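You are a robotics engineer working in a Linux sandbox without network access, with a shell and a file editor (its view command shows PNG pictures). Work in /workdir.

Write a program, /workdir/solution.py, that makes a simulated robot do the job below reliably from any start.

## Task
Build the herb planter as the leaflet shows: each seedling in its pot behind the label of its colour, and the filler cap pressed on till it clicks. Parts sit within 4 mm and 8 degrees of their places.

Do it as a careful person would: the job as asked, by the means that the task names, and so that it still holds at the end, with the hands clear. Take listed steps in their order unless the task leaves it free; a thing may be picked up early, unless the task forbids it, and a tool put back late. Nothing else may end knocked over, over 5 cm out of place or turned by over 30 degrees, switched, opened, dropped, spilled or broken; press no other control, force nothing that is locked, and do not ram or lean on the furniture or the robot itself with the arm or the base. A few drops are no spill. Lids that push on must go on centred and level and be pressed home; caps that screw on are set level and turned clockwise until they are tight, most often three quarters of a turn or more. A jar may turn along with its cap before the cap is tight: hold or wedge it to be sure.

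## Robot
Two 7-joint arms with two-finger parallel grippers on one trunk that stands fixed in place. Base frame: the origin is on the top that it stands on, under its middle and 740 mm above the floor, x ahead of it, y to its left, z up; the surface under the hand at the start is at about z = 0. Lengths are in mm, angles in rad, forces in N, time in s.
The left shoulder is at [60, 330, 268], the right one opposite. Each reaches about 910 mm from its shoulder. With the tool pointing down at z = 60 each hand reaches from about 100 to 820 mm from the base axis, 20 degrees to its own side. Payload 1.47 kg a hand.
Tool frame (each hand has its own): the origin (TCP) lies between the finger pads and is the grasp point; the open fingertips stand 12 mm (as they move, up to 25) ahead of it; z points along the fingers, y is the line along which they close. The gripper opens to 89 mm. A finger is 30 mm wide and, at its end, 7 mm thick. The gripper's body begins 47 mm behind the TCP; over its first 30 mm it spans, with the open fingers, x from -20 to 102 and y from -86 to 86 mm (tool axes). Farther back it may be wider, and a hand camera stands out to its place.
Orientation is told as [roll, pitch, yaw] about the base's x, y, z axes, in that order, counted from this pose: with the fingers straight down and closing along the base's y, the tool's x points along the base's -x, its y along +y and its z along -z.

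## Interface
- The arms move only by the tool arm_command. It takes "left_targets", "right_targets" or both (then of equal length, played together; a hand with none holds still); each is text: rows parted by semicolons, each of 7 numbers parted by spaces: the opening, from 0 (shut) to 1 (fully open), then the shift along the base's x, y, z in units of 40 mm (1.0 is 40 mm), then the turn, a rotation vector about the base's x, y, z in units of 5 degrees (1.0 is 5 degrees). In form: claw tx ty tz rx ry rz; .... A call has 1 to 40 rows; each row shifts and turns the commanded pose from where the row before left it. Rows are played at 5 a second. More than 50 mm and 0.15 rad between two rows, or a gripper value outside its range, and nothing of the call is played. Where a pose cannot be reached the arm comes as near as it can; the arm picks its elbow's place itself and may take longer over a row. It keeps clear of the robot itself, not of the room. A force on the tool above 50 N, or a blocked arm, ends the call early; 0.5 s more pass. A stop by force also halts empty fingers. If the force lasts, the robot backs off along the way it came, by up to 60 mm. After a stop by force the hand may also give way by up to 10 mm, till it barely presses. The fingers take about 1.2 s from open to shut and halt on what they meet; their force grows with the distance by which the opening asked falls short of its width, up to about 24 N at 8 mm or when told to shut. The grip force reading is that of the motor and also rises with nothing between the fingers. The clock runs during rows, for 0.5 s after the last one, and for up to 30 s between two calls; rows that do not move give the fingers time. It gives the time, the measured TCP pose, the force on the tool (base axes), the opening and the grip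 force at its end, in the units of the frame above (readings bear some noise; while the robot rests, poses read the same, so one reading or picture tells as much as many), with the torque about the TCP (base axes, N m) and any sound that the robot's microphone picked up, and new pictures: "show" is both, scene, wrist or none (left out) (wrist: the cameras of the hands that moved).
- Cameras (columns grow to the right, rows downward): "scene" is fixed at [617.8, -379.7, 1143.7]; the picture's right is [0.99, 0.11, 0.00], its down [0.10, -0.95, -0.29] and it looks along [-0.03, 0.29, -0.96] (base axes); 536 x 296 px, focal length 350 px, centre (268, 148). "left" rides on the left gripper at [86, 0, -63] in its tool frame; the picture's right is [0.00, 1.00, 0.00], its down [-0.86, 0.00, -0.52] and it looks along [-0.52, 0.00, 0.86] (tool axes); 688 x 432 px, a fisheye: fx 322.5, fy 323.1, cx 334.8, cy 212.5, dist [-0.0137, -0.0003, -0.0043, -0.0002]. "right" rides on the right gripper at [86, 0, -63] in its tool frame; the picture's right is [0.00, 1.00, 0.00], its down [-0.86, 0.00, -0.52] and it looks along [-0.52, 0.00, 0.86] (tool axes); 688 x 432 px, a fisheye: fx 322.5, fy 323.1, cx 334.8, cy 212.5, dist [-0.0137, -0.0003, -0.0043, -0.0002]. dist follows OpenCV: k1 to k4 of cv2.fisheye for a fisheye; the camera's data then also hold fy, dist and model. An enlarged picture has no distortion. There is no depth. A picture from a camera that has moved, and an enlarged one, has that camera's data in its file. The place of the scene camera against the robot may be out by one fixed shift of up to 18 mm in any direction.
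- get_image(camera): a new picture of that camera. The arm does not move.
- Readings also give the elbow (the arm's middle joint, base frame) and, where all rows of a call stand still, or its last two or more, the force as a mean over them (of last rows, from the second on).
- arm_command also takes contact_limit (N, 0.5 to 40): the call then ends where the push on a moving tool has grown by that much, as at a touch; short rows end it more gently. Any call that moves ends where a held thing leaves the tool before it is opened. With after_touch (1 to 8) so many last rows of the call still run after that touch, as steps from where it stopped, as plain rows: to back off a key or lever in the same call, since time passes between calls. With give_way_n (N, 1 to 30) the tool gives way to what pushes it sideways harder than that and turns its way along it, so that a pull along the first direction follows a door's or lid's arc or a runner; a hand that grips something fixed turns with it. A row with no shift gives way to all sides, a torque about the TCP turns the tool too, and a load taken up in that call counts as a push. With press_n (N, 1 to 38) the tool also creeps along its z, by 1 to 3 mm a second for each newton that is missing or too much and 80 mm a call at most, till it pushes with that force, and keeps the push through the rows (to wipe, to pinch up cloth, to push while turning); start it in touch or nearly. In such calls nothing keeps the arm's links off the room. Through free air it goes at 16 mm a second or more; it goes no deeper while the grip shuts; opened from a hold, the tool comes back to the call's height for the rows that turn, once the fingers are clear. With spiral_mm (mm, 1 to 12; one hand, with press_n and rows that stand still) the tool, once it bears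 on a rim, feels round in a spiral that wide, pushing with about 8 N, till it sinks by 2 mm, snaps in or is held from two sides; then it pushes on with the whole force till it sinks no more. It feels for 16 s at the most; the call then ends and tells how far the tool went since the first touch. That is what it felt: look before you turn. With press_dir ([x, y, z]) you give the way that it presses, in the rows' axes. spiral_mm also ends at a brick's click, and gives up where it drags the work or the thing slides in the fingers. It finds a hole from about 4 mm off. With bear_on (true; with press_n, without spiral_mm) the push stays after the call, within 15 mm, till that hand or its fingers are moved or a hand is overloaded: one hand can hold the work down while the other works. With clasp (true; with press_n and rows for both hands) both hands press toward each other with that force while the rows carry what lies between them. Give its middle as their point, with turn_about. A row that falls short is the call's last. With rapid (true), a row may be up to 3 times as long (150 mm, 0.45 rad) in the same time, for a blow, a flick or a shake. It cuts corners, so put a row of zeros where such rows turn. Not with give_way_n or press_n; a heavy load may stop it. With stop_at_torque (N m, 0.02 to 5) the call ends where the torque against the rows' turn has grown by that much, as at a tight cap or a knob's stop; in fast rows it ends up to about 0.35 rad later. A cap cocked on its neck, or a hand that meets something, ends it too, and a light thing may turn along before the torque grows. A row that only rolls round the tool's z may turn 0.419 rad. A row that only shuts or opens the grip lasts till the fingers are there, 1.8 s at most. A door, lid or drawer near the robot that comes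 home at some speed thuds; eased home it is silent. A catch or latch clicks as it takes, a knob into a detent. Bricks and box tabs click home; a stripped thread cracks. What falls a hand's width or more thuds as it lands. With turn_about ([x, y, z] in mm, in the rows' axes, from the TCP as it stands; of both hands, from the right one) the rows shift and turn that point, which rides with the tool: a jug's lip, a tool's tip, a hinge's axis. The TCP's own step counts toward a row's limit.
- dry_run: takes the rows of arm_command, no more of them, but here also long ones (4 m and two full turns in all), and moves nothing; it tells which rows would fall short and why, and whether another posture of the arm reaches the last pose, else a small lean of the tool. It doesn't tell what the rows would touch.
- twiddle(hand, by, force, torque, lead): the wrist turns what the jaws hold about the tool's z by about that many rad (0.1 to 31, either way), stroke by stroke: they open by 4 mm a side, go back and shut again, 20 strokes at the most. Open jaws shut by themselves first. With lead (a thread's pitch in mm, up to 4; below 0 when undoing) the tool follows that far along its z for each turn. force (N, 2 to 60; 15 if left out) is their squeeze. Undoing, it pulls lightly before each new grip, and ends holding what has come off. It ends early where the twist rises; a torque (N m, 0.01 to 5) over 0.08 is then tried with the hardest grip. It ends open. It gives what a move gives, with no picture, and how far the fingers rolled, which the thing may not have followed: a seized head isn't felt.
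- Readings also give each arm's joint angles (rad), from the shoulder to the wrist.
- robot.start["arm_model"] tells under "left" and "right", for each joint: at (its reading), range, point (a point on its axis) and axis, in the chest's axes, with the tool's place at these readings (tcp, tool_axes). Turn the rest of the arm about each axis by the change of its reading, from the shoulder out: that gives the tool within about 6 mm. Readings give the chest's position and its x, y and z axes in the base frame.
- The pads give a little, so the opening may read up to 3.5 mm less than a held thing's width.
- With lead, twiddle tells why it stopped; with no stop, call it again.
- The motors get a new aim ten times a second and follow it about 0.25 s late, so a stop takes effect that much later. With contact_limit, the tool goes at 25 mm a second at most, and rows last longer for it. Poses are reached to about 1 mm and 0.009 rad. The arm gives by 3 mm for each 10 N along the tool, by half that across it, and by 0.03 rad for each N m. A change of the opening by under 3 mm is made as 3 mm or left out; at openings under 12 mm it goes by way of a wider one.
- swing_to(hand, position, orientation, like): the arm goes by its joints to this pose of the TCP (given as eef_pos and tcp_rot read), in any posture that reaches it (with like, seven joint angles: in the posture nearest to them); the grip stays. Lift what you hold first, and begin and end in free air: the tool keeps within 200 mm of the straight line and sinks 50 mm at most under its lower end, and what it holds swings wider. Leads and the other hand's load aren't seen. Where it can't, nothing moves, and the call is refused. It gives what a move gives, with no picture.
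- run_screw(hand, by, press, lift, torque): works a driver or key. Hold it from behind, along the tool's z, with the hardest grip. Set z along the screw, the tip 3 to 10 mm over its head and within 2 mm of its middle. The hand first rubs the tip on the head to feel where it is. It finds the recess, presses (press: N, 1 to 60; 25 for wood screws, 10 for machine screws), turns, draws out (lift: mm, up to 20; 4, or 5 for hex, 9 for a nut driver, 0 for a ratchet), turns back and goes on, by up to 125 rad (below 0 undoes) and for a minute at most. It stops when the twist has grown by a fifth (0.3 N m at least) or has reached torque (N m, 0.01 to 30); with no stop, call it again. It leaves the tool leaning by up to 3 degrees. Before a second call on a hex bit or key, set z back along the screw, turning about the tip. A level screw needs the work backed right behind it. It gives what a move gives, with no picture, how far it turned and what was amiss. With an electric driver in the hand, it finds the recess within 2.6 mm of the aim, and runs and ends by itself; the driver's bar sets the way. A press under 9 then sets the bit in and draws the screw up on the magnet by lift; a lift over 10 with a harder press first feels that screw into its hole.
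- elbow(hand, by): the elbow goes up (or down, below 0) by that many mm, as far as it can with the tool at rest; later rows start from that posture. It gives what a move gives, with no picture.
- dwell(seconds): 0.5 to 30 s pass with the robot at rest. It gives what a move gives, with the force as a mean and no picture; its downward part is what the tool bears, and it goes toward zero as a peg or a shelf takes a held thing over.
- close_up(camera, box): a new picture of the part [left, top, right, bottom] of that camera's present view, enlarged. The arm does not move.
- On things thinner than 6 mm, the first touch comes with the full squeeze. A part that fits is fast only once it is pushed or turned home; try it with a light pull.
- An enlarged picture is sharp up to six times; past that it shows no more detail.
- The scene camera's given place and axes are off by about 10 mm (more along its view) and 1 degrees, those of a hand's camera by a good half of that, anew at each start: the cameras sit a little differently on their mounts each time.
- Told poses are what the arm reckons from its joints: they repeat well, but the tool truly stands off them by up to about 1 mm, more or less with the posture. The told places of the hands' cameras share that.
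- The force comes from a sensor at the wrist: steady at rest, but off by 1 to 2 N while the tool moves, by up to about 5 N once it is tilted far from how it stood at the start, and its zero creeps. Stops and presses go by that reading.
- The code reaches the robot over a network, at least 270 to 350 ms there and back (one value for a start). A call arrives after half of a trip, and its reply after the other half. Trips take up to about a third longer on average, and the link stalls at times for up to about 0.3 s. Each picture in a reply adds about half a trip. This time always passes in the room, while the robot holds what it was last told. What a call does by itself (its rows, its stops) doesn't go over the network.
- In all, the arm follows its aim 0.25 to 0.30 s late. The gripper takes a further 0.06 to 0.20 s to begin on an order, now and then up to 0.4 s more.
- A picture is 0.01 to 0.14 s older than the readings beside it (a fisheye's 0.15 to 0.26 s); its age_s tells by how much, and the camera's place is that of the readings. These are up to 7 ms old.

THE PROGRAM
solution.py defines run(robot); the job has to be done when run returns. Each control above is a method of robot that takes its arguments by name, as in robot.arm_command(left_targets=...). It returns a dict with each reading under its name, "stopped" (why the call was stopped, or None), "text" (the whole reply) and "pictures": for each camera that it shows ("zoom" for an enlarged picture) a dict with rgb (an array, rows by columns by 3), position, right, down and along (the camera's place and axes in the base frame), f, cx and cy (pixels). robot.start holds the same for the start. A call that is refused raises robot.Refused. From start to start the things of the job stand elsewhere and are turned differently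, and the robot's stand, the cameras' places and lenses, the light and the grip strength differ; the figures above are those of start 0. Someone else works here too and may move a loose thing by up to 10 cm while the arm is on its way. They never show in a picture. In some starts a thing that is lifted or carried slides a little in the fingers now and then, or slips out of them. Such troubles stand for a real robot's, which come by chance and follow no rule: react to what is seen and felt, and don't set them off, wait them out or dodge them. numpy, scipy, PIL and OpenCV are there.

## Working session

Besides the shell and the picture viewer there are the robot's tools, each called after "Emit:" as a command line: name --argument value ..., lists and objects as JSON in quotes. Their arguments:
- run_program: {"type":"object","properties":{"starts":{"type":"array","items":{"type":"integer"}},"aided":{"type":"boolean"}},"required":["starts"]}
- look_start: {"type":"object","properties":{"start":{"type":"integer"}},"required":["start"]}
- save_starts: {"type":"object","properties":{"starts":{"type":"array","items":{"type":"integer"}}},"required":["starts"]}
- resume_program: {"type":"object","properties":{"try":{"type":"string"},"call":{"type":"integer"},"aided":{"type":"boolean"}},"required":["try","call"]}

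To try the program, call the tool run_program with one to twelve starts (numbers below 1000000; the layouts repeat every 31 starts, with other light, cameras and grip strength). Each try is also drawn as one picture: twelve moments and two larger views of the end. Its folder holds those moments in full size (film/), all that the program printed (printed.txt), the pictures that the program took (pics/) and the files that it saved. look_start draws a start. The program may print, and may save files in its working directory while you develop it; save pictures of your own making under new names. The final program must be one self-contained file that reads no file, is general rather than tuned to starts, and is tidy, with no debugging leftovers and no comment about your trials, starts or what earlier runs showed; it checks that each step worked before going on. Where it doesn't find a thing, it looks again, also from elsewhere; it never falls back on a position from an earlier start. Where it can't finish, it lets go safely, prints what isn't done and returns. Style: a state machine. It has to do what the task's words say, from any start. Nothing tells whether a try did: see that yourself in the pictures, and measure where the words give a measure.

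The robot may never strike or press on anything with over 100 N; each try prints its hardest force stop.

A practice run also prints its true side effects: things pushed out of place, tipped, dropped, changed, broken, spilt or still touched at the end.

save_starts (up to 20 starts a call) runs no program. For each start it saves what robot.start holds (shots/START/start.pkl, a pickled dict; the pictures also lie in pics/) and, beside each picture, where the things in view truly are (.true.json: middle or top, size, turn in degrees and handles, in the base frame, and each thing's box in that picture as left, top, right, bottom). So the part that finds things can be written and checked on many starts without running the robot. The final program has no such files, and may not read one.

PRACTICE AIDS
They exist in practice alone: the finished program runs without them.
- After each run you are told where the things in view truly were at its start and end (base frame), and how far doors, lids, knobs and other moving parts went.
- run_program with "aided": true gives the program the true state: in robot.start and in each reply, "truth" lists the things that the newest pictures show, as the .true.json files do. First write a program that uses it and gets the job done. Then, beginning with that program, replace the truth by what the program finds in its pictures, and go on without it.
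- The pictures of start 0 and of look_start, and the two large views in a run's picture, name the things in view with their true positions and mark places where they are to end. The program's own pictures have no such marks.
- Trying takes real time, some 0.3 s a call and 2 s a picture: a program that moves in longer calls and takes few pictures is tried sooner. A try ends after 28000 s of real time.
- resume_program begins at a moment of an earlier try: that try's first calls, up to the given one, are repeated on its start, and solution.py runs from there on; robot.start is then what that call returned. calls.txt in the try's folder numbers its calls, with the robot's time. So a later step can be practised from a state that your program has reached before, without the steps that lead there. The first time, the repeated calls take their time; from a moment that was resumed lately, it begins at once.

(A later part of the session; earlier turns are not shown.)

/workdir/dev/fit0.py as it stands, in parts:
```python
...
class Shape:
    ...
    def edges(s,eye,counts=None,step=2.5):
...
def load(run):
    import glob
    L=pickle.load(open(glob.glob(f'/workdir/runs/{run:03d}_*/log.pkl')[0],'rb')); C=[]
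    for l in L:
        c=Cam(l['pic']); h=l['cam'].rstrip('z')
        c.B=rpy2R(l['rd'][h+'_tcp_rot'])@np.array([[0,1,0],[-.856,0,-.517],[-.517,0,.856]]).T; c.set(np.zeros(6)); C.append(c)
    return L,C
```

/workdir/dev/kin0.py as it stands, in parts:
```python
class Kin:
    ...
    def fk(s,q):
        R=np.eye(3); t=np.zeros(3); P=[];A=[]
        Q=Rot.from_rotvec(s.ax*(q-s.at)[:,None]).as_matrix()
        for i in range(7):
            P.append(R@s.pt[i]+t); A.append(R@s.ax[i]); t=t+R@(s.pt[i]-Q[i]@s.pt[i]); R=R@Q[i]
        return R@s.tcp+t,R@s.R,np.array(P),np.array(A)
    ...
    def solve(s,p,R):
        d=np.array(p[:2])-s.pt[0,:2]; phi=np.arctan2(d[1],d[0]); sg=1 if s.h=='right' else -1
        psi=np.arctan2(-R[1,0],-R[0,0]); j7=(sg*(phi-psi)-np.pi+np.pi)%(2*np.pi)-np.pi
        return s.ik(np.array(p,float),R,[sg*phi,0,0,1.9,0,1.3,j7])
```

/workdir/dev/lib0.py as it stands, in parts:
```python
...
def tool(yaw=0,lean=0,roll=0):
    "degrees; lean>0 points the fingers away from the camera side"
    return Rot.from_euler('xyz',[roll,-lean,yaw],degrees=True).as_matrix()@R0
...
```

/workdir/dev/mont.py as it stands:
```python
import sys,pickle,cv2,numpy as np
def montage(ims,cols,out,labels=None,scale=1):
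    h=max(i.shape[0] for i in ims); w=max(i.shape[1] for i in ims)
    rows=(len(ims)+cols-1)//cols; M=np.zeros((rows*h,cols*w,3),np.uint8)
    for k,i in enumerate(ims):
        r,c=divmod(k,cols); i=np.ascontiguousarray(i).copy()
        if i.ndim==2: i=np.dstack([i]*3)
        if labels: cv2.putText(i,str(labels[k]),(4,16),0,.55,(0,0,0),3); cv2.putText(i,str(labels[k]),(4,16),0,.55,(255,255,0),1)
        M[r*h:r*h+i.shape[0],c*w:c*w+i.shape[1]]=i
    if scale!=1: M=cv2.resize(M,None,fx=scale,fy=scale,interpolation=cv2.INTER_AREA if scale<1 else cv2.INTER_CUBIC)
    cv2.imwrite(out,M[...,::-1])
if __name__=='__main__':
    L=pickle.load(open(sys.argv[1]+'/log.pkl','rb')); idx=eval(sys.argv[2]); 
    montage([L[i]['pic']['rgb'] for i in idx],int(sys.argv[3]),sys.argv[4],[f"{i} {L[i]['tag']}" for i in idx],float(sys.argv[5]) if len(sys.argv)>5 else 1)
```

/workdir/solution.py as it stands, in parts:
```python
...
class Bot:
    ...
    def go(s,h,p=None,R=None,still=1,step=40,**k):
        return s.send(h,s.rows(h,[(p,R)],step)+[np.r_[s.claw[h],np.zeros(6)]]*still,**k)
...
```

View /tmp/m1.png

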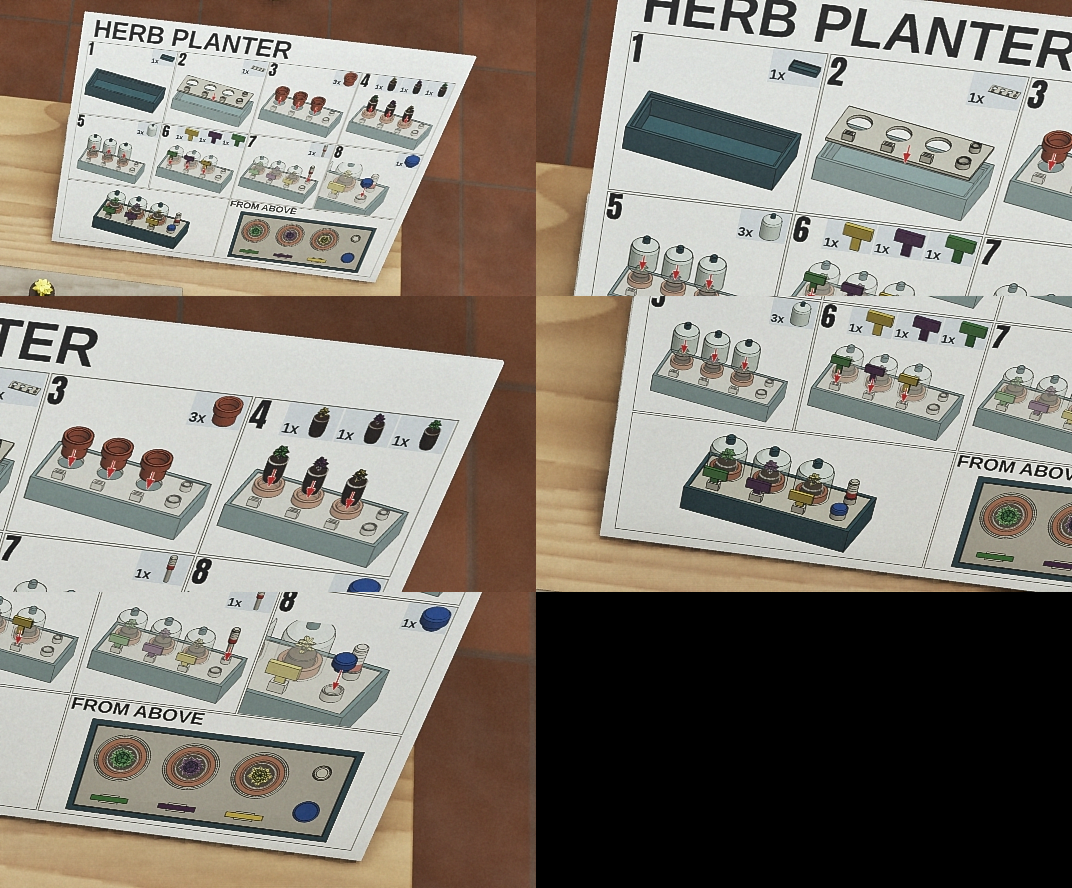

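```bash
cd /workdir; df -h . /tmp | head; python3 - <<'E'
import pickle,numpy as np,sys
exec(open('dev/lib0.py').read()); exec(open('dev/kin0.py').read())
np.set_printoptions(suppress=True,precision=1,linewidth=150)
s=pickle.load(open('shots/11/start.pkl','rb'))
print([k for k in s])
K=Kin(s,'right'); print(K.rng.round(2))
q,e,_=K.solve([430,-270,100],tool(-180)); p,R,P,A=K.fk(q); print(q.round(2)); print(P); print(A.round(2)); print(p)
# max and min reach by lean, as distance of a point L behind the TCP from the shoulder
sh=K.pt[1]
for z in(40,100,200,330):
  for lean in(-45,-30,-15,0,15,30,45):
    rs=[r for r in range(60,1000,20) if K.solve([60+r,-330,z],tool(-180,lean))[1]<.5]
    R=tool(-180,lean)
    f=lambda r:np.array([60+r,-330,z])-R[:,2]*270-np.array([60,-330,268])
    print(z,lean,rs[0],rs[-1],'wrist far',np.linalg.norm(f(rs[-1])).round(),'near',np.linalg.norm(f(rs[0])).round(),f(rs[0]))
E
python3 dev/mont.py runs/006_start11 '[4,7,10,13,16,19]' 3 /tmp/m1.png 0.7
```

```text
Filesystem      Size  Used Avail Use% Mounted on
/dev/vda        252G  1.6G   80G   2% /
/dev/vda        252G  1.6G   80G   2% /
['stopped', 'text', 'clock', 'left_eef_pos', 'left_tcp_rot', 'left_contact_force', 'left_moment', 'left_gripper_width', 'left_grip_force', 'left_joint angles', 'left_elbow', 'right_eef_pos', 'right_tcp_rot', 'right_contact_force', 'right_moment', 'right_gripper_width', 'right_grip_force', 'right_joint angles', 'right_elbow', 'chest position', 'chest axes', 'pictures', 'arm_model']
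[[-3.   3. ]
 [-2.   2.1]
 [-3.   3. ]
 [-0.1  3.2]
 [-3.   3. ]
 [-1.7  3.1]
 [-3.   3. ]]
[ 0.2 -0.1 -0.   2.6  0.   0.7  0.2]
[[  60.1 -330.1  268.2]
 [  60.1 -330.1  268.2]
 [  31.8 -334.7  559.9]
 [  83.4 -326.3  564.9]
 [ 355.  -282.2  346.8]
 [ 355.  -282.2  346.8]
 [ 430.  -270.   249.8]]
[[ 0.   0.   1. ]
 [-0.2  1.   0. ]
 [-0.1 -0.   1. ]
 [-0.2  1.  -0. ]
 [ 0.6  0.1 -0.8]
 [-0.2  1.  -0. ]
 [ 0.   0.  -1. ]]
[ 430. -270.  100.]
40 -45 340 860 wrist far 670.0 near 154.0 [149.1   0.  -37.1]
40 -30 340 820 wrist far 685.0 near 205.0 [205.    0.    5.8]
40 -15 280 780 wrist far 711.0 near 213.0 [210.1   0.   32.8]
40 0 220 720 wrist far 721.0 near 224.0 [220.   0.  42.]
40 15 160 640 wrist far 711.0 near 232.0 [229.9   0.   32.8]
40 30 100 580 wrist far 715.0 near 235.0 [235.    0.    5.8]
40 45 60 520 wrist far 712.0 near 254.0 [250.9   0.  -37.1]
100 -45 380 860 wrist far 669.0 near 190.0 [189.1   0.   22.9]
100 -30 340 820 wrist far 688.0 near 215.0 [205.    0.   65.8]
100 -15 280 780 wrist far 716.0 near 230.0 [210.1   0.   92.8]
100 0 200 720 wrist far 727.0 near 225.0 [200.   0. 102.]
100 15 140 640 wrist far 716.0 near 229.0 [209.9   0.   92.8]
100 30 60 580 wrist far 718.0 near 206.0 [195.    0.   65.8]
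100 45 60 520 wrist far 711.0 near 252.0 [250.9   0.   22.9]
200 -45 380 860 wrist far 680.0 near 226.0 [189.1   0.  122.9]
200 -30 300 820 wrist far 705.0 near 234.0 [165.    0.  165.8]
200 -15 120 760 wrist far 717.0 near 199.0 [ 50.1   0.  192.8]
200 0 60 700 wrist far 729.0 near 211.0 [ 60.   0. 202.]
200 15 60 620 wrist far 716.0 near 232.0 [129.9   0.  192.8]
200 30 60 560 wrist far 715.0 near 256.0 [195.    0.  165.8]
200 45 60 500 wrist far 702.0 near 279.0 [250.9   0.  122.9]
330 -45 200 840 wrist far 697.0 near 253.0 [  9.1   0.  252.9]
330 -30 80 780 wrist far 710.0 near 301.0 [-55.    0.  295.8]
330 -15 60 720 wrist far 726.0 near 323.0 [ -9.9   0.  322.8]
330 0 60 640 wrist far 721.0 near 337.0 [ 60.   0. 332.]
330 15 60 560 wrist far 708.0 near 348.0 [129.9   0.  322.8]
330 30 60 500 wrist far 701.0 near 354.0 [195.    0.  295.8]
330 45 60 460 wrist far 698.0 near 356.0 [250.9   0.  252.9]
```

View /tmp/m1.png

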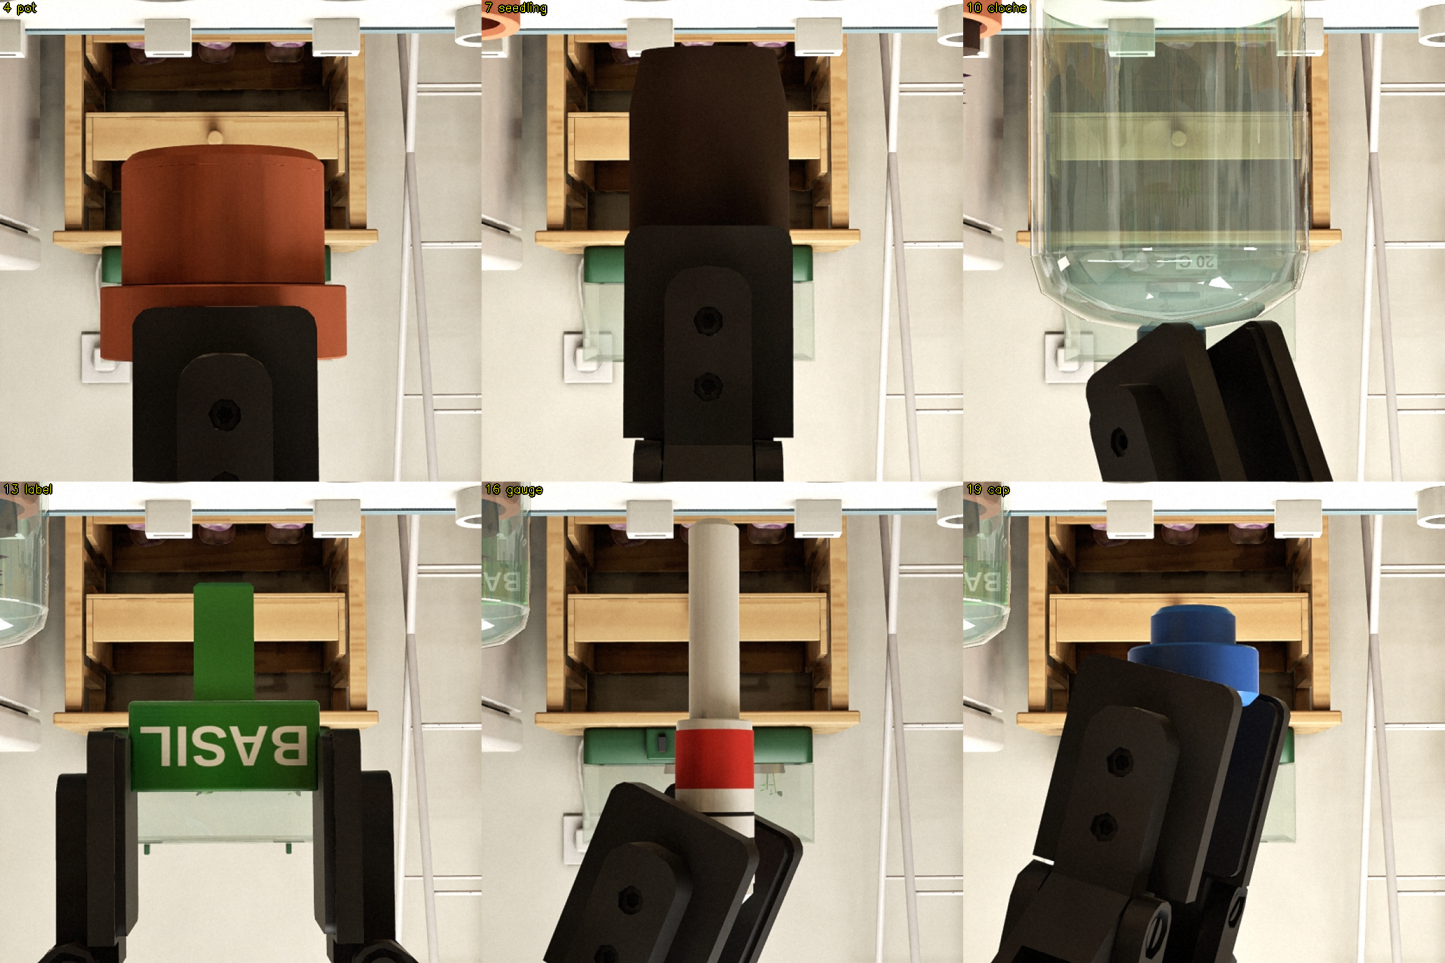

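```bash
mkdir -p /workdir/dev/src; cd /workdir/dev; cat > src/10_geometry.py <<'E'
"""Builds the herb planter of the leaflet.

The wrist camera finds every part by its colour and measures it by fitting a model of its edges. The trough goes
on to the work mat; the other parts follow in the leaflet's order, each measured again in the fingers just above
its seat and checked by a picture once it is let go. Lengths are in mm and angles in degrees; poses are 4 x 4 frames.
"""
from dataclasses import dataclass, field
from functools import cached_property

import cv2
import numpy as np
from numpy.linalg import inv, norm
from scipy.optimize import least_squares
from scipy.spatial.transform import Rotation


# ---------------------------------------------------------------------------------------------------- frames

def frame(position=(0, 0, 0), axes=np.eye(3)):
    pose = np.eye(4)
    pose[:3, :3], pose[:3, 3] = axes, position
    return pose


def shift(x=0.0, y=0.0, z=0.0):
    return frame((x, y, z))


def spin(x=0.0, y=0.0, z=0.0):
    """The frame turned by this rotation vector."""
    return frame(axes=Rotation.from_rotvec((x, y, z), degrees=True).as_matrix())


def carried(pose, points):
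    """Points of a frame (or of a stack of frames), in the frame's parent."""
    return np.asarray(points) @ np.swapaxes(pose[..., :3, :3], -1, -2) + pose[..., None, :3, 3]


def turn_between(start, goal):
    return Rotation.from_matrix(goal[:3, :3] @ start[:3, :3].T).as_rotvec(degrees=True)


def angle_between(a, b):
    return np.degrees(np.arctan2(norm(np.cross(a, b)), np.dot(a, b)))


def tilt_of(pose):
    return angle_between(pose[:3, 2], (0, 0, 1))


def distance(a, b):
    return norm(a[:3, 3] - b[:3, 3])


def box_surface(low, high, step):
    """Points on the faces of a box."""
    counts = np.ceil((np.array(high) - low) / step).astype(int) + 1
    index = np.indices(counts).reshape(3, -1).T
    on_face = ((index == 0) | (index == counts - 1)).any(axis=1)
    return low + index[on_face] / (counts - 1) * (np.array(high) - low)

E
cat > src/20_arm.py <<'E'

# ---------------------------------------------------------------------------------------------------- the arms

FULL_OPENING = 89.0
WRIST_BEHIND_TCP = 270.0
HAND_DOWN = np.diag([-1.0, 1.0, -1.0, 1.0])
CAMERA_MOUNT = shift(86, 0, -63) @ spin(y=-31.14) @ spin(z=90)


def tool_pose(position, yaw, lean=0.0):
    """The hand pointing down, turned by yaw; a positive lean lowers its camera."""
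    return frame(position) @ spin(z=yaw) @ spin(y=-lean) @ HAND_DOWN


def aimed_at(target, reach, yaw, lean):
    """The pose of the hand from which its camera looks at the target from that far."""
    camera = tool_pose((0, 0, 0), yaw, lean) @ CAMERA_MOUNT
    return tool_pose(np.array(target) - reach * camera[:3, 2] - camera[:3, 3], yaw, lean)


def fingertip(opening):
    """How far the fingertips stand ahead of the TCP."""
    return np.interp(opening, (0, 15, 30, 45, 60, 89), (24.6, 25.3, 25.0, 23.5, 21.2, 12.4))


def finger_pieces(opening):
    """Pads, ribs and links of both fingers, as point sets in the tool frame."""
    tip, half = fingertip(opening), opening / 2
    one = [box_surface((-16, half, tip - 40), (16, half + 7, tip), 4),
           box_surface((-8, half + 7, tip - 40), (8, half + 12, tip - 8), 5),
           box_surface((-16, half, -50), (16, half + 26, tip - 40), 8),
           box_surface((-16, 0, -77), (16, half + 43, -42), 10)]
    return one + [piece * (1, -1, 1) for piece in one]


def hand_points(*openings):
    body = [box_surface((-20, -50, -105), (104, 50, -47), 12), box_surface((-48, -62, -260), (48, 62, -77), 16)]
    return np.vstack(body + [piece for opening in openings for piece in finger_pieces(opening)])


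class Arm:
    """One arm with its gripper and wrist camera."""

    def __init__(self, robot, side):
        self.robot, self.side, self.reading = robot, side, robot.start
        chest = frame(robot.start['chest position'], np.array(robot.start['chest axes']).T)
        self.shoulder = carried(chest, robot.start['arm_model'][side]['point'])[1]
        self.asked = min(self.width, FULL_OPENING)
        self.mount_error = np.eye(4)
        self.calibrated = False
        self.sounds = []

    @property
    def pose(self):
        axes = Rotation.from_euler('xyz', self.reading[self.side + '_tcp_rot']).as_matrix()
        return frame(self.reading[self.side + '_eef_pos'], axes) @ HAND_DOWN

    @property
    def width(self):
        return self.reading[self.side + '_gripper_width']

    @property
    def force(self):
        return np.array(self.reading[self.side + '_contact_force'])

    def posture(self, pose):
        """The wrist's distance and bearing from the shoulder, and the tool's twist (0 to 360) against that bearing."""
        wrist = pose[:3, 3] - WRIST_BEHIND_TCP * pose[:3, 2] - self.shoulder
        bearing = np.degrees(np.arctan2(wrist[1], wrist[0]))
        axes = (pose @ HAND_DOWN)[:3, :3]
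        yaw = np.degrees(np.arctan2(axes[1, 0] - axes[0, 1], axes[0, 0] + axes[1, 1]))
        return norm(wrist), bearing, (yaw - bearing) % 360

    def strain(self, pose):
        """0 for a comfortable pose, growing toward the ends of the arm's reach and the wrist's roll."""
        reach, _, twist = self.posture(pose)
        if not (215 < reach < 712 and 14 < twist < 346):
            return np.inf
        return max(0, reach - 660) / 15 + max(0, 300 - reach) / 30 + (abs(twist - 180) / 150) ** 4

    def track(self, start, goal):
        """Poses on the straight way from start to goal, with the wrist rolling the way round that it can."""
        ends = []
        for pose in (start, goal):
            yaw = sum(self.posture(pose)[1:])
            ends.append(np.r_[pose[:3, 3], yaw, turn_between(HAND_DOWN, spin(z=-yaw) @ pose)])
        change = ends[1] - ends[0]
        count = int(max(norm(change[:3]) / 30, (abs(change[3]) + norm(change[4:])) / 7)) + 2
        return [frame(e[:3]) @ spin(z=e[3]) @ spin(*e[4:]) @ HAND_DOWN for e in np.linspace(*ends, count)]

    def rows(self, poses, step=40.0, turn_step=8.0):
        """Rows of arm_command through these poses; a repeated pose gives a row that stands still."""
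        rows = []
        for start, goal in zip(poses, poses[1:]):
            move, turn = goal[:3, 3] - start[:3, 3], turn_between(start, goal)
            count = int(max(norm(move) / step, norm(turn) / turn_step)) + 1
            row = np.r_[self.asked / FULL_OPENING, move / count / 40, turn / count / 5]
            rows += [' '.join(f'{value:.5f}' for value in row)] * count
        return rows

    def play(self, rows, **options):
        """Plays the rows; tells why they were stopped, or None."""
        for first in range(0, len(rows), 40):
            targets = {self.side + '_targets': '; '.join(rows[first:first + 40])}
            self.reading = self.robot.arm_command(**targets, **options)
            if self.reading.get('heard'):
                self.sounds.append(str(self.reading['heard']))
            if self.reading['stopped']:
                return self.reading['stopped']
        return None

    def follow(self, poses, step=40.0, **options):
        return self.play(self.rows([self.pose, *poses], step), **options)

    def set_opening(self, opening):
        self.asked = float(np.clip(opening, 0, FULL_OPENING))
        self.follow([self.pose] * 2)

    def can_follow(self, poses):
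        """Whether the arm can go through these poses from where it is."""
        poses = [self.pose, *poses]
        sparse = poses[::len(poses) // 36 + 1] + poses[-1:]
        try:
            reply = self.robot.dry_run(**{self.side + '_targets': '; '.join(self.rows(sparse, 1000, 170))})
        except self.robot.Refused:
            return False
        return 'every row is in reach' in reply['text']

    def swing_to(self, pose):
        """Goes by the joints to this pose, with the elbow up and the wrist in the middle of its roll."""
        _, bearing, twist = self.posture(pose)
        sign = 1 if self.side == 'right' else -1
        like = [sign * np.radians(bearing), 0, 0, 1.9, 0, 1.3, sign * np.radians(180 - twist)]
        orientation = Rotation.from_matrix((pose @ HAND_DOWN)[:3, :3]).as_euler('xyz')
        self.reading = self.robot.swing_to(hand=self.side, position=pose[:3, 3].tolist(),
                                           orientation=orientation.tolist(), like=[float(q) for q in like])

    def picture(self):
        return self.robot.get_image(camera=self.side)['pictures'][self.side]

E
cat > harness.py <<'E'


# ---- development harness (not part of the final program)
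import pickle as _pickle, traceback as _tb, time as _time
class _Proxy:
    def __init__(s, robot):
        s._r = robot; s.start = robot.start; s.Refused = robot.Refused; s.log = []; s.truth = robot.start.get('truth'); s.clock = 0
    def __getattr__(s, name):
        def call(**k):
            try: r = getattr(s._r, name)(**k)
            except s._r.Refused as e:
                s.log.append((name, k, {'refused': str(e)})); print('   refused', name, str(e)[:150]); raise
            q = dict(r)
            if q.get('pictures'):
                q['pictures'] = {c: dict(p, rgb=cv2.imencode('.png', p['rgb'])[1]) for c, p in q['pictures'].items()}
            if r.get('truth') is not None and r.get('pictures'): s.truth = r['truth']
            s.clock = r.get('clock', s.clock)
            s.log.append((name, k, q)); return r
        return call
_run = run
def run(robot):
    import builtins
    p = _Proxy(robot); globals()['PROXY'] = p; t0 = _time.process_time()
    trace = open('trace.txt', 'w')
    def note(*a):
        builtins.print('[%3d %4.0fs p%d]' % (len(p.log), p.clock, sum(1 for l in p.log if l[2].get('pictures'))), *a, file=trace, flush=True)
    def both(*a):
        note(*a); builtins.print(*a)
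    globals()['note'] = note; globals()['print'] = both
    np.set_printoptions(suppress=True, precision=2, linewidth=160)
    try: _run(p)
    except Exception: both(_tb.format_exc())
    finally:
        both('calls', len(p.log), 'clock', p.clock, 'cpu', round(_time.process_time() - t0))
        _pickle.dump((dict(robot.start), p.log), open('log.pkl', 'wb'))
E
cat > e4.py <<'E'

def run(robot):
    L, A = Arm(robot, 'left'), Arm(robot, 'right')
    L.swing_to(tool_pose((300, 380, 330), 190))
    A.swing_to(tool_pose((400, -200, 320), 200))
    A.set_opening(89)
    def look(*a):
        goal = aimed_at(*a); tr = A.track(A.pose, goal)
        ok = A.can_follow(tr)
        if not ok: print('cannot', a, PROXY.log[-1][2].get('text', '')[:300]); return
        st = A.follow(tr[1:] + [goal] * 2); A.picture(); note(a, goal[:3, 3], A.pose[:3, 3], st, A.reading['right_joint angles'])
    look((430, -270, 0), 350, 180, -20)
    look((670, -20, 0), 330, 190, -31)
    look((430, -60, 0), 430, 270, -31)
    deck = [t for t in PROXY.truth if 'deck' in t['name']][0]; c = np.array(deck['centre']); c[2] = 28
    look((170, 100, 0), 340, 215, -5)
    look((170, -130, 0), 340, 180, -5)
    look((680, -20, 0), 320, 110, -10)
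    for yaw, lean in ((90, 5), (135, -30), (180, 5), (225, -30), (270, 0)):
        look(c, 225, yaw, lean)
E
cat src/10_geometry.py src/20_arm.py e4.py harness.py > ../solution.py; cd ..; python3 -c "
import solution as s, numpy as np
print(s.CAMERA_MOUNT.round(4)); print(s.hand_points(40).shape)"
```

```text
[[  0.      -0.8559  -0.5171  86.    ]
 [  1.       0.       0.       0.    ]
 [  0.      -0.5171   0.8559 -63.    ]
 [  0.       0.       0.       1.    ]]
(1982, 3)
```

Emit:
run_program --starts '[0,14]' --aided true

```text
start 0: the program ran to its end; ended at 59 s after 36 calls; force stops 0; side effects: none; picture: runs/007_start0/film.png
truly, at the start (base frame, mm): glazed trough middle [418.0, -192.0, 33.0], turned 99.0 degrees; planter deck middle [430.0, 41.0, 32.0], turned 0.0 degrees; clay herb pot middle [225.0, 71.0, 30.0], turned 0.0 degrees; sweet basil seedling middle [620.0, -24.0, 44.0], turned 0.0 degrees; sweet basil label middle [692.0, -119.0, 31.0], turned 0.0 degrees; herb cloche middle [148.0, 98.0, 50.0], turned 40.0 degrees; clay herb pot middle [225.0, -24.0, 30.0], turned 0.0 degrees; red perilla seedling middle [620.0, -119.0, 44.0], turned 0.0 degrees; red perilla label middle [692.0, 71.0, 31.0], turned 0.0 degrees; herb cloche middle [115.0, -24.0, 50.0], turned 0.0 degrees; clay herb pot middle [225.0, -119.0, 30.0], turned 0.0 degrees; golden marjoram seedling middle [620.0, 71.0, 44.0], turned 0.0 degrees; golden marjoram label middle [692.0, -24.0, 31.0], turned 0.0 degrees; herb cloche middle [115.0, -119.0, 50.0], turned 0.0 degrees; water gauge middle [765.0, 26.0, 48.0], turned 0.0 degrees; filler cap middle [765.0, -74.0, 20.0], turned 0.0 degrees
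truly, at the end (base frame, mm): glazed trough middle [418.0, -192.0, 33.0], turned 99.0 degrees; planter deck middle [430.0, 41.0, 32.0], turned 0.0 degrees; clay herb pot middle [225.0, 71.0, 30.0], turned 0.0 degrees; sweet basil seedling middle [620.0, -24.0, 44.0], turned 0.0 degrees; sweet basil label middle [692.0, -119.0, 31.0], turned 0.0 degrees; herb cloche middle [148.0, 98.0, 50.0], turned 40.0 degrees; clay herb pot middle [225.0, -24.0, 30.0], turned 0.0 degrees; red perilla seedling middle [620.0, -119.0, 44.0], turned 0.0 degrees; red perilla label middle [692.0, 71.0, 31.0], turned 0.0 degrees; herb cloche middle [115.0, -24.0, 50.0], turned 0.0 degrees; clay herb pot middle [225.0, -119.0, 30.0], turned 0.0 degrees; golden marjoram seedling middle [620.0, 71.0, 44.0], turned 0.0 degrees; golden marjoram label middle [692.0, -24.0, 31.0], turned 0.0 degrees; herb cloche middle [115.0, -119.0, 50.0], turned 0.0 degrees; water gauge middle [765.0, 26.0, 48.0], turned 0.0 degrees; filler cap middle [765.0, -74.0, 20.0], turned 0.0 degrees
calls 36 clock 58.8 cpu 0

start 14: the program ran to its end; ended at 59 s after 36 calls; force stops 0; side effects: none; picture: runs/007_start14/film.png
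truly, at the start (base frame, mm): glazed trough middle [430.0, -96.0, 35.0], turned 0.0 degrees; planter deck middle [430.0, 41.0, 32.0], turned 0.0 degrees; clay herb pot middle [225.0, 71.0, 30.0], turned 0.0 degrees; sweet basil seedling middle [620.0, -24.0, 44.0], turned 0.0 degrees; sweet basil label middle [692.0, -119.0, 31.0], turned 0.0 degrees; herb cloche middle [86.0, 224.0, 28.0], turned 114.0 degrees; clay herb pot middle [225.0, -24.0, 30.0], turned 0.0 degrees; red perilla seedling middle [620.0, -119.0, 44.0], turned 0.0 degrees; red perilla label middle [692.0, 71.0, 31.0], turned 0.0 degrees; herb cloche middle [115.0, -24.0, 50.0], turned 0.0 degrees; clay herb pot middle [225.0, -119.0, 30.0], turned 0.0 degrees; golden marjoram seedling middle [621.0, 85.0, 44.0], turned 71.0 degrees; golden marjoram label middle [692.0, -24.0, 31.0], turned 0.0 degrees; herb cloche middle [115.0, -119.0, 50.0], turned 0.0 degrees; water gauge middle [765.0, 26.0, 48.0], turned 0.0 degrees; filler cap middle [749.0, -75.0, 20.0], turned -171.0 degrees
truly, at the end (base frame, mm): glazed trough middle [430.0, -96.0, 35.0], turned 0.0 degrees; planter deck middle [430.0, 41.0, 32.0], turned 0.0 degrees; clay herb pot middle [225.0, 71.0, 30.0], turned 0.0 degrees; sweet basil seedling middle [620.0, -24.0, 44.0], turned 0.0 degrees; sweet basil label middle [692.0, -119.0, 31.0], turned 0.0 degrees; clay herb pot middle [225.0, -24.0, 30.0], turned 0.0 degrees; red perilla seedling middle [620.0, -119.0, 44.0], turned 0.0 degrees; red perilla label middle [692.0, 71.0, 31.0], turned 0.0 degrees; herb cloche middle [115.0, -24.0, 50.0], turned 0.0 degrees; clay herb pot middle [225.0, -119.0, 30.0], turned 0.0 degrees; golden marjoram seedling middle [621.0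, 85.0, 44.0], turned 71.0 degrees; golden marjoram label middle [692.0, -24.0, 31.0], turned 0.0 degrees; herb cloche middle [115.0, -119.0, 50.0], turned 0.0 degrees; water gauge middle [765.0, 26.0, 48.0], turned 0.0 degrees; filler cap middle [749.0, -75.0, 20.0], turned -171.0 degrees; herb planter board middle [430.0, -24.0, 15.0], turned 0.0 degrees
calls 36 clock 58.3 cpu 0
```

```bash
cd /workdir; cat runs/007_start14/trace.txt; cat > dev/logs.py <<'E'
import pickle,glob,cv2,numpy as np,sys
sys.path.insert(0,'/workdir/dev')
from mont import montage
def load(run,start):
    st,log=pickle.load(open(glob.glob(f'/workdir/runs/{run:03d}_start{start}/log.pkl')[0],'rb'))
    return st,log
def decode(p): return dict(p,rgb=cv2.imdecode(p['rgb'],1))
def pics(run,start):
    st,log=load(run,start); out=[]; rd=st
    for i,(n,k,r) in enumerate(log):
        if 'clock' in r and 'right_eef_pos' in r: rd=r
        for c,p in (r.get('pictures') or {}).items(): out.append(dict(call=i,cam=c,pic=decode(p),rd=rd,truth=r.get('truth')))
    return st,out
if __name__=='__main__':
    st,P=pics(int(sys.argv[1]),int(sys.argv[2])); idx=eval(sys.argv[3])
    montage([P[i]['pic']['rgb'] for i in idx],int(sys.argv[4]),'/tmp/m1.png',list(idx),float(sys.argv[5]) if len(sys.argv)>5 else 1)
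E
python3 dev/logs.py 7 14 'range(11)' 3 0.8; ls -la runs/007_start14/log.pkl; stat -c '%y %n' runs/007_start*/log.pkl runs/007_start*/solution.py
```

```text
[  6   12s p1] ((430, -270, 0), 350, 180, -20) [ 438.36 -270.    254.79] [ 438.5 -270.3  254.4] None [0.211, -0.565, -0.028, 2.595, -0.105, 0.771, 0.25]
[  9   16s p2] ((670, -20, 0), 330, 190, -31) [630.15 -27.03 231.7 ] [629.7 -27.2 231.3] None [0.33, 0.29, 0.206, 1.861, -0.469, 0.531, 0.691]
[ 12   21s p3] ((430, -60, 0), 430, 270, -31) [ 430.   -100.22  331.7 ] [ 430.1 -100.1  332.5] None [0.157, -0.318, 0.129, 2.173, 0.614, 1.189, -1.497]
[ 15   26s p4] ((170, 100, 0), 340, 215, -5) [227.02 139.93 234.97] [228.  139.6 235. ] None [-0.552, -0.213, 1.721, 1.99, 0.19, 1.051, 0.482]
[ 18   30s p5] ((170, -130, 0), 340, 180, -5) [ 239.61 -130.    234.97] [ 239.3 -130.5  234.8] None [0.154, -0.956, 0.574, 2.658, 0.436, 1.302, 0.414]
[ 21   36s p6] ((680, -20, 0), 320, 110, -10) [694.25 -59.14 221.49] [693.3 -58.3 222.2] None [0.342, 1.105, 0.627, 0.417, -0.731, 1.728, 1.789]
[ 24   40s p7] (array([430.,  41.,  28.]), 225, 90, 5) [430.    -0.53 154.44] [430.7  -0.4 153.8] None [-0.419, 0.344, 1.189, 2.101, -0.33, 0.878, 2.519]
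[ 27   44s p8] (array([430.,  41.,  28.]), 225, 135, -30) [402.78  68.22 155.4 ] [403.1  68.4 155.9] None [0.258, 0.565, 0.981, 1.789, -0.948, 1.419, 2.349]
[ 30   49s p9] (array([430.,  41.,  28.]), 225, 180, 5) [471.53  41.   154.44] [471.8  40.3 154.1] None [-0.209, 0.796, 1.223, 1.684, -0.705, 1.278, 1.168]
[ 33   54s p10] (array([430.,  41.,  28.]), 225, 225, -30) [402.78  13.78 155.4 ] [401.9  14.2 155.7] None [-0.902, 0.625, 1.66, 2.456, -1.356, 0.545, 0.969]
[ 36   58s p11] (array([430.,  41.,  28.]), 225, 270, 0) [430.    71.35 157.58] [430.5  70.9 157.8] None [-0.22, 0.895, 1.403, 1.763, -0.911, 1.328, -0.171]
[ 36   58s p11] calls 36 clock 58.3 cpu 0
-rw-r--r-- 1 agent agent 7212455 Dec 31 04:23 runs/007_start14/log.pkl
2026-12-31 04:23:35.978778097 +0000 runs/007_start0/log.pkl
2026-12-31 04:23:35.874778093 +0000 runs/007_start14/log.pkl
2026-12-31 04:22:36.131735666 +0000 runs/007_start0/solution.py
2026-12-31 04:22:36.329250697 +0000 runs/007_start14/solution.py
```

View /tmp/m1.png

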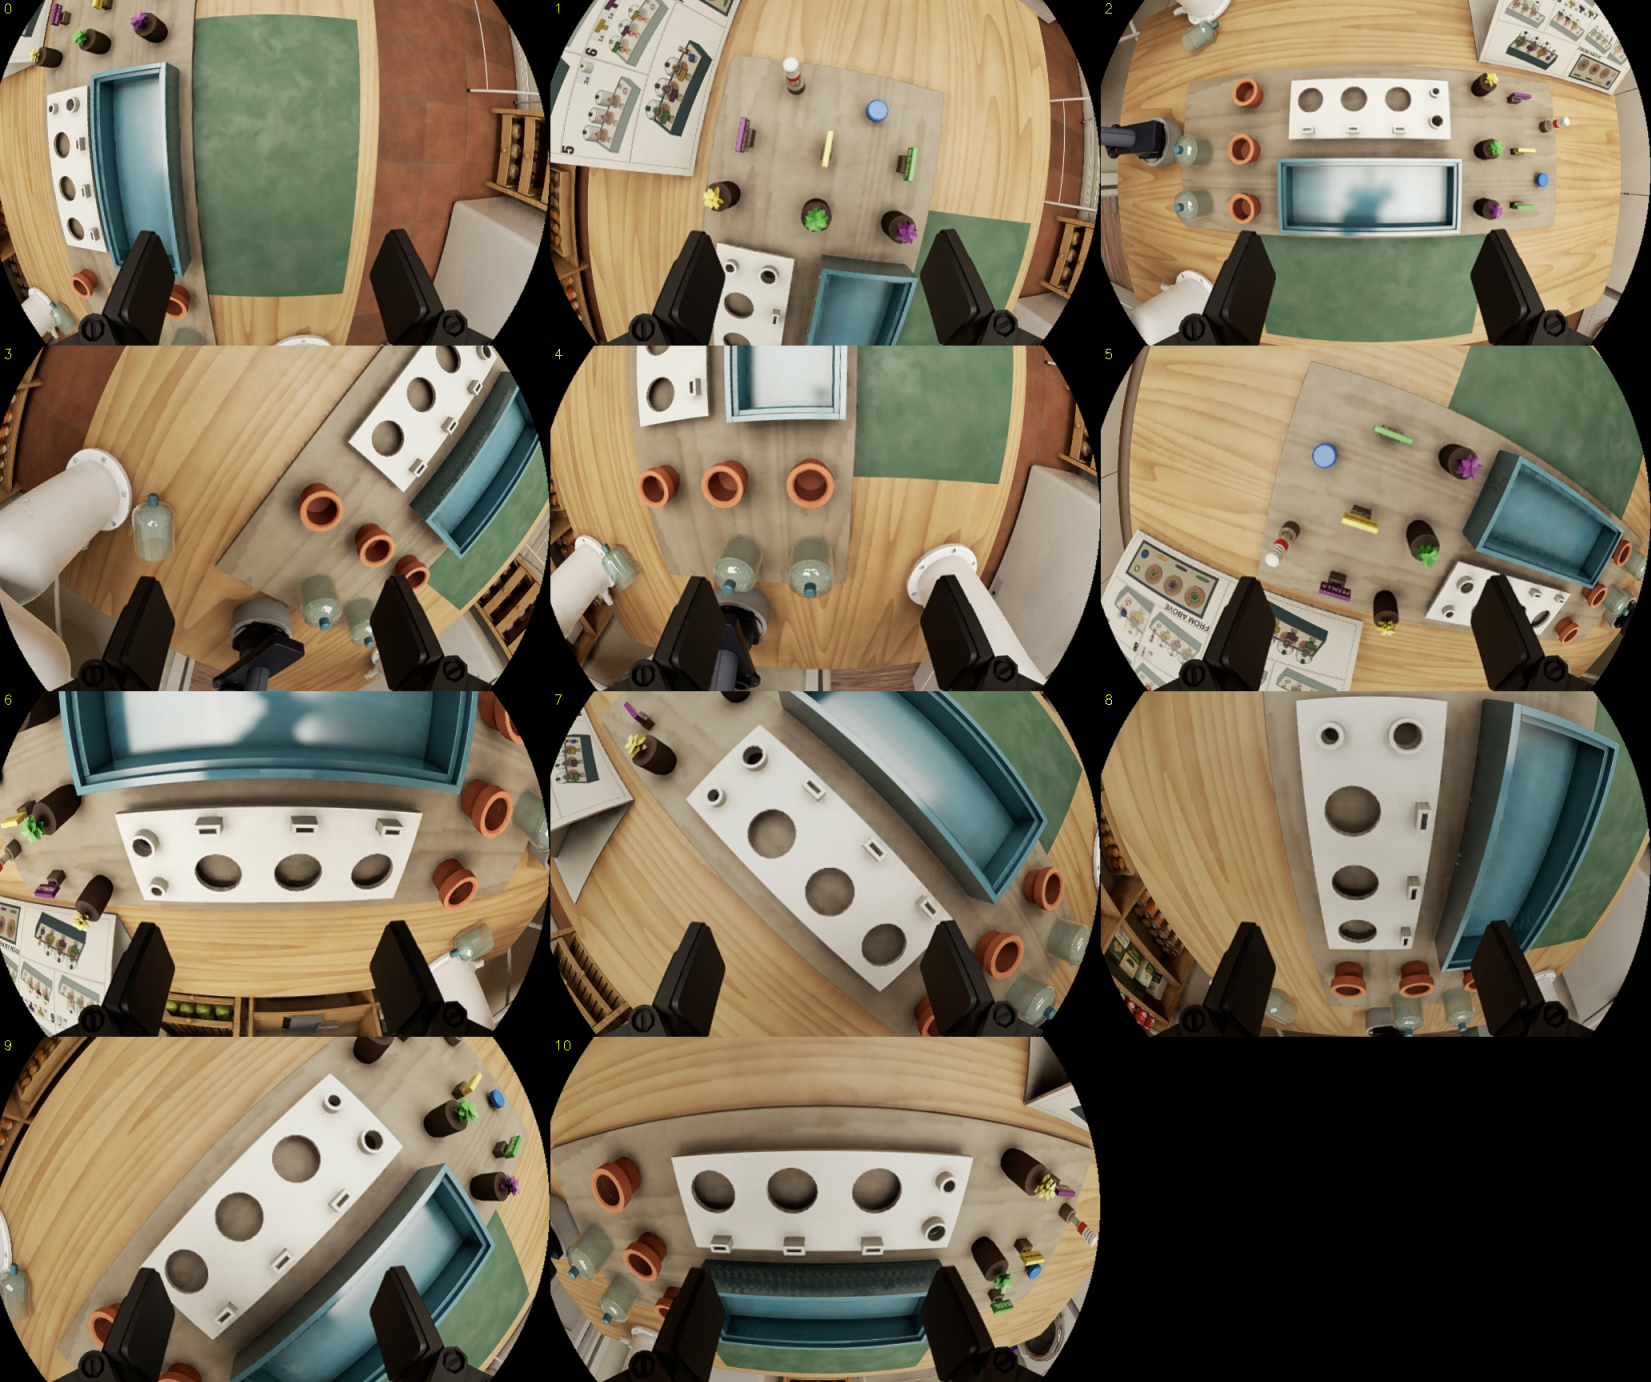

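```bash
cd /workdir/dev; sed -i 's/look((680, -20, 0), 320, 110, -10)/look((670, -20, 0), 320, 130, 0)/' e4.py; cat src/10_geometry.py src/20_arm.py e4.py harness.py > ../solution.py; cd ..; python3 - <<'E'
import json,glob
for s in range(20):
    seen={}
    for c in ['scene','left','right']:
        for t in json.load(open(f'shots/{s}/pics/000_{c}.true.json'))['things']:
            seen[(t['name'],tuple(t['centre']))]=t
    print(s,[(t['name'].split()[-1],[int(v) for v in t['centre']],int(t['yaw']),t['tilt']) for t in seen.values() if t['yaw'] or t['tilt']])
E
python3 - <<'E'
import cv2,sys
sys.path.insert(0,'/workdir/dev')
from mont import montage
montage([cv2.imread(f'/workdir/shots/{s}/pics/000_right.png')[...,::-1] for s in range(20)],5,'/tmp/m1.png',list(range(20)),0.42)
E
```

```text
0 [('trough', [418, -192, 33], 99, 3), ('cloche', [148, 98, 50], 40, 0)]
1 [('trough', [383, -182, 34], -110, 4), ('pot', [226, 85, 30], -40, 0), ('cloche', [101, 153, 45], -169, 11)]
2 [('cloche', [114, 116, 50], -66, 0), ('cloche', [58, -200, 40], -10, 0)]
3 [('seedling', [603, -14, 44], -27, 0), ('cloche', [138, 101, 50], 4, 0), ('cap', [779, -73, 20], -54, 0)]
4 [('trough', [416, -184, 34], -83, 4), ('cloche', [75, 152, 45], 83, 11), ('seedling', [635, 86, 44], -165, 0)]
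5 [('trough', [378, -171, 34], 84, 4), ('cloche', [59, 154, 44], 46, 11), ('seedling', [607, 75, 44], -156, 0)]
6 [('cloche', [140, 65, 50], 153, 0), ('cloche', [155, 154, 45], -2, 11), ('cap', [741, -83, 20], 83, 0)]
7 [('trough', [398, -188, 33], -74, 3), ('cloche', [95, 155, 44], -78, 11), ('cap', [717, -71, 20], 7, 0)]
8 [('trough', [405, -156, 35], 45, 0), ('cloche', [103, 151, 40], -75, 0), ('cloche', [130, 49, 50], -100, 0), ('seedling', [638, 74, 44], 170, 0), ('cloche', [122, -202, 40], 122, 0), ('cap', [745, -70, 20], -105, 0)]
9 [('trough', [392, -203, 33], -113, 3), ('cloche', [140, 74, 50], -75, 0), ('seedling', [623, 90, 44], -171, 0), ('cloche', [99, -207, 40], 154, 0)]
10 [('trough', [417, -199, 33], 97, 3), ('cloche', [133, 116, 50], -94, 0), ('seedling', [638, 89, 44], 106, 0)]
11 [('cloche', [147, 118, 50], -30, 0), ('cloche', [118, -216, 40], -52, 0)]
12 [('cloche', [59, 148, 45], 173, 11), ('seedling', [628, 85, 44], -97, 0), ('cap', [753, -76, 20], 99, 0)]
13 [('trough', [434, -173, 34], 73, 4), ('cloche', [126, 105, 50], 98, 0), ('cloche', [165, -210, 40], 165, 0)]
14 [('cloche', [86, 224, 28], 114, 90), ('seedling', [621, 85, 44], 71, 0), ('cap', [749, -75, 20], -171, 0)]
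15 [('seedling', [630, -25, 44], -111, 0), ('cloche', [134, 88, 50], -27, 0), ('seedling', [618, 86, 44], 100, 0), ('cloche', [93, -206, 40], -134, 0)]
16 [('trough', [417, -218, 32], 124, 3), ('cloche', [74, 142, 45], 94, 13), ('seedling', [618, 79, 44], 29, 0), ('cloche', [153, -217, 40], -70, 0)]
17 [('seedling', [606, 79, 44], 11, 0)]
18 [('cloche', [80, 148, 45], 114, 12), ('cloche', [113, 49, 50], 57, 0), ('cloche', [115, -205, 40], -162, 0)]
19 [('trough', [367, -214, 32], 96, 3), ('cloche', [122, 98, 50], 41, 0), ('seedling', [637, 86, 44], -134, 0), ('cloche', [142, -218, 40], 108, 0)]
```

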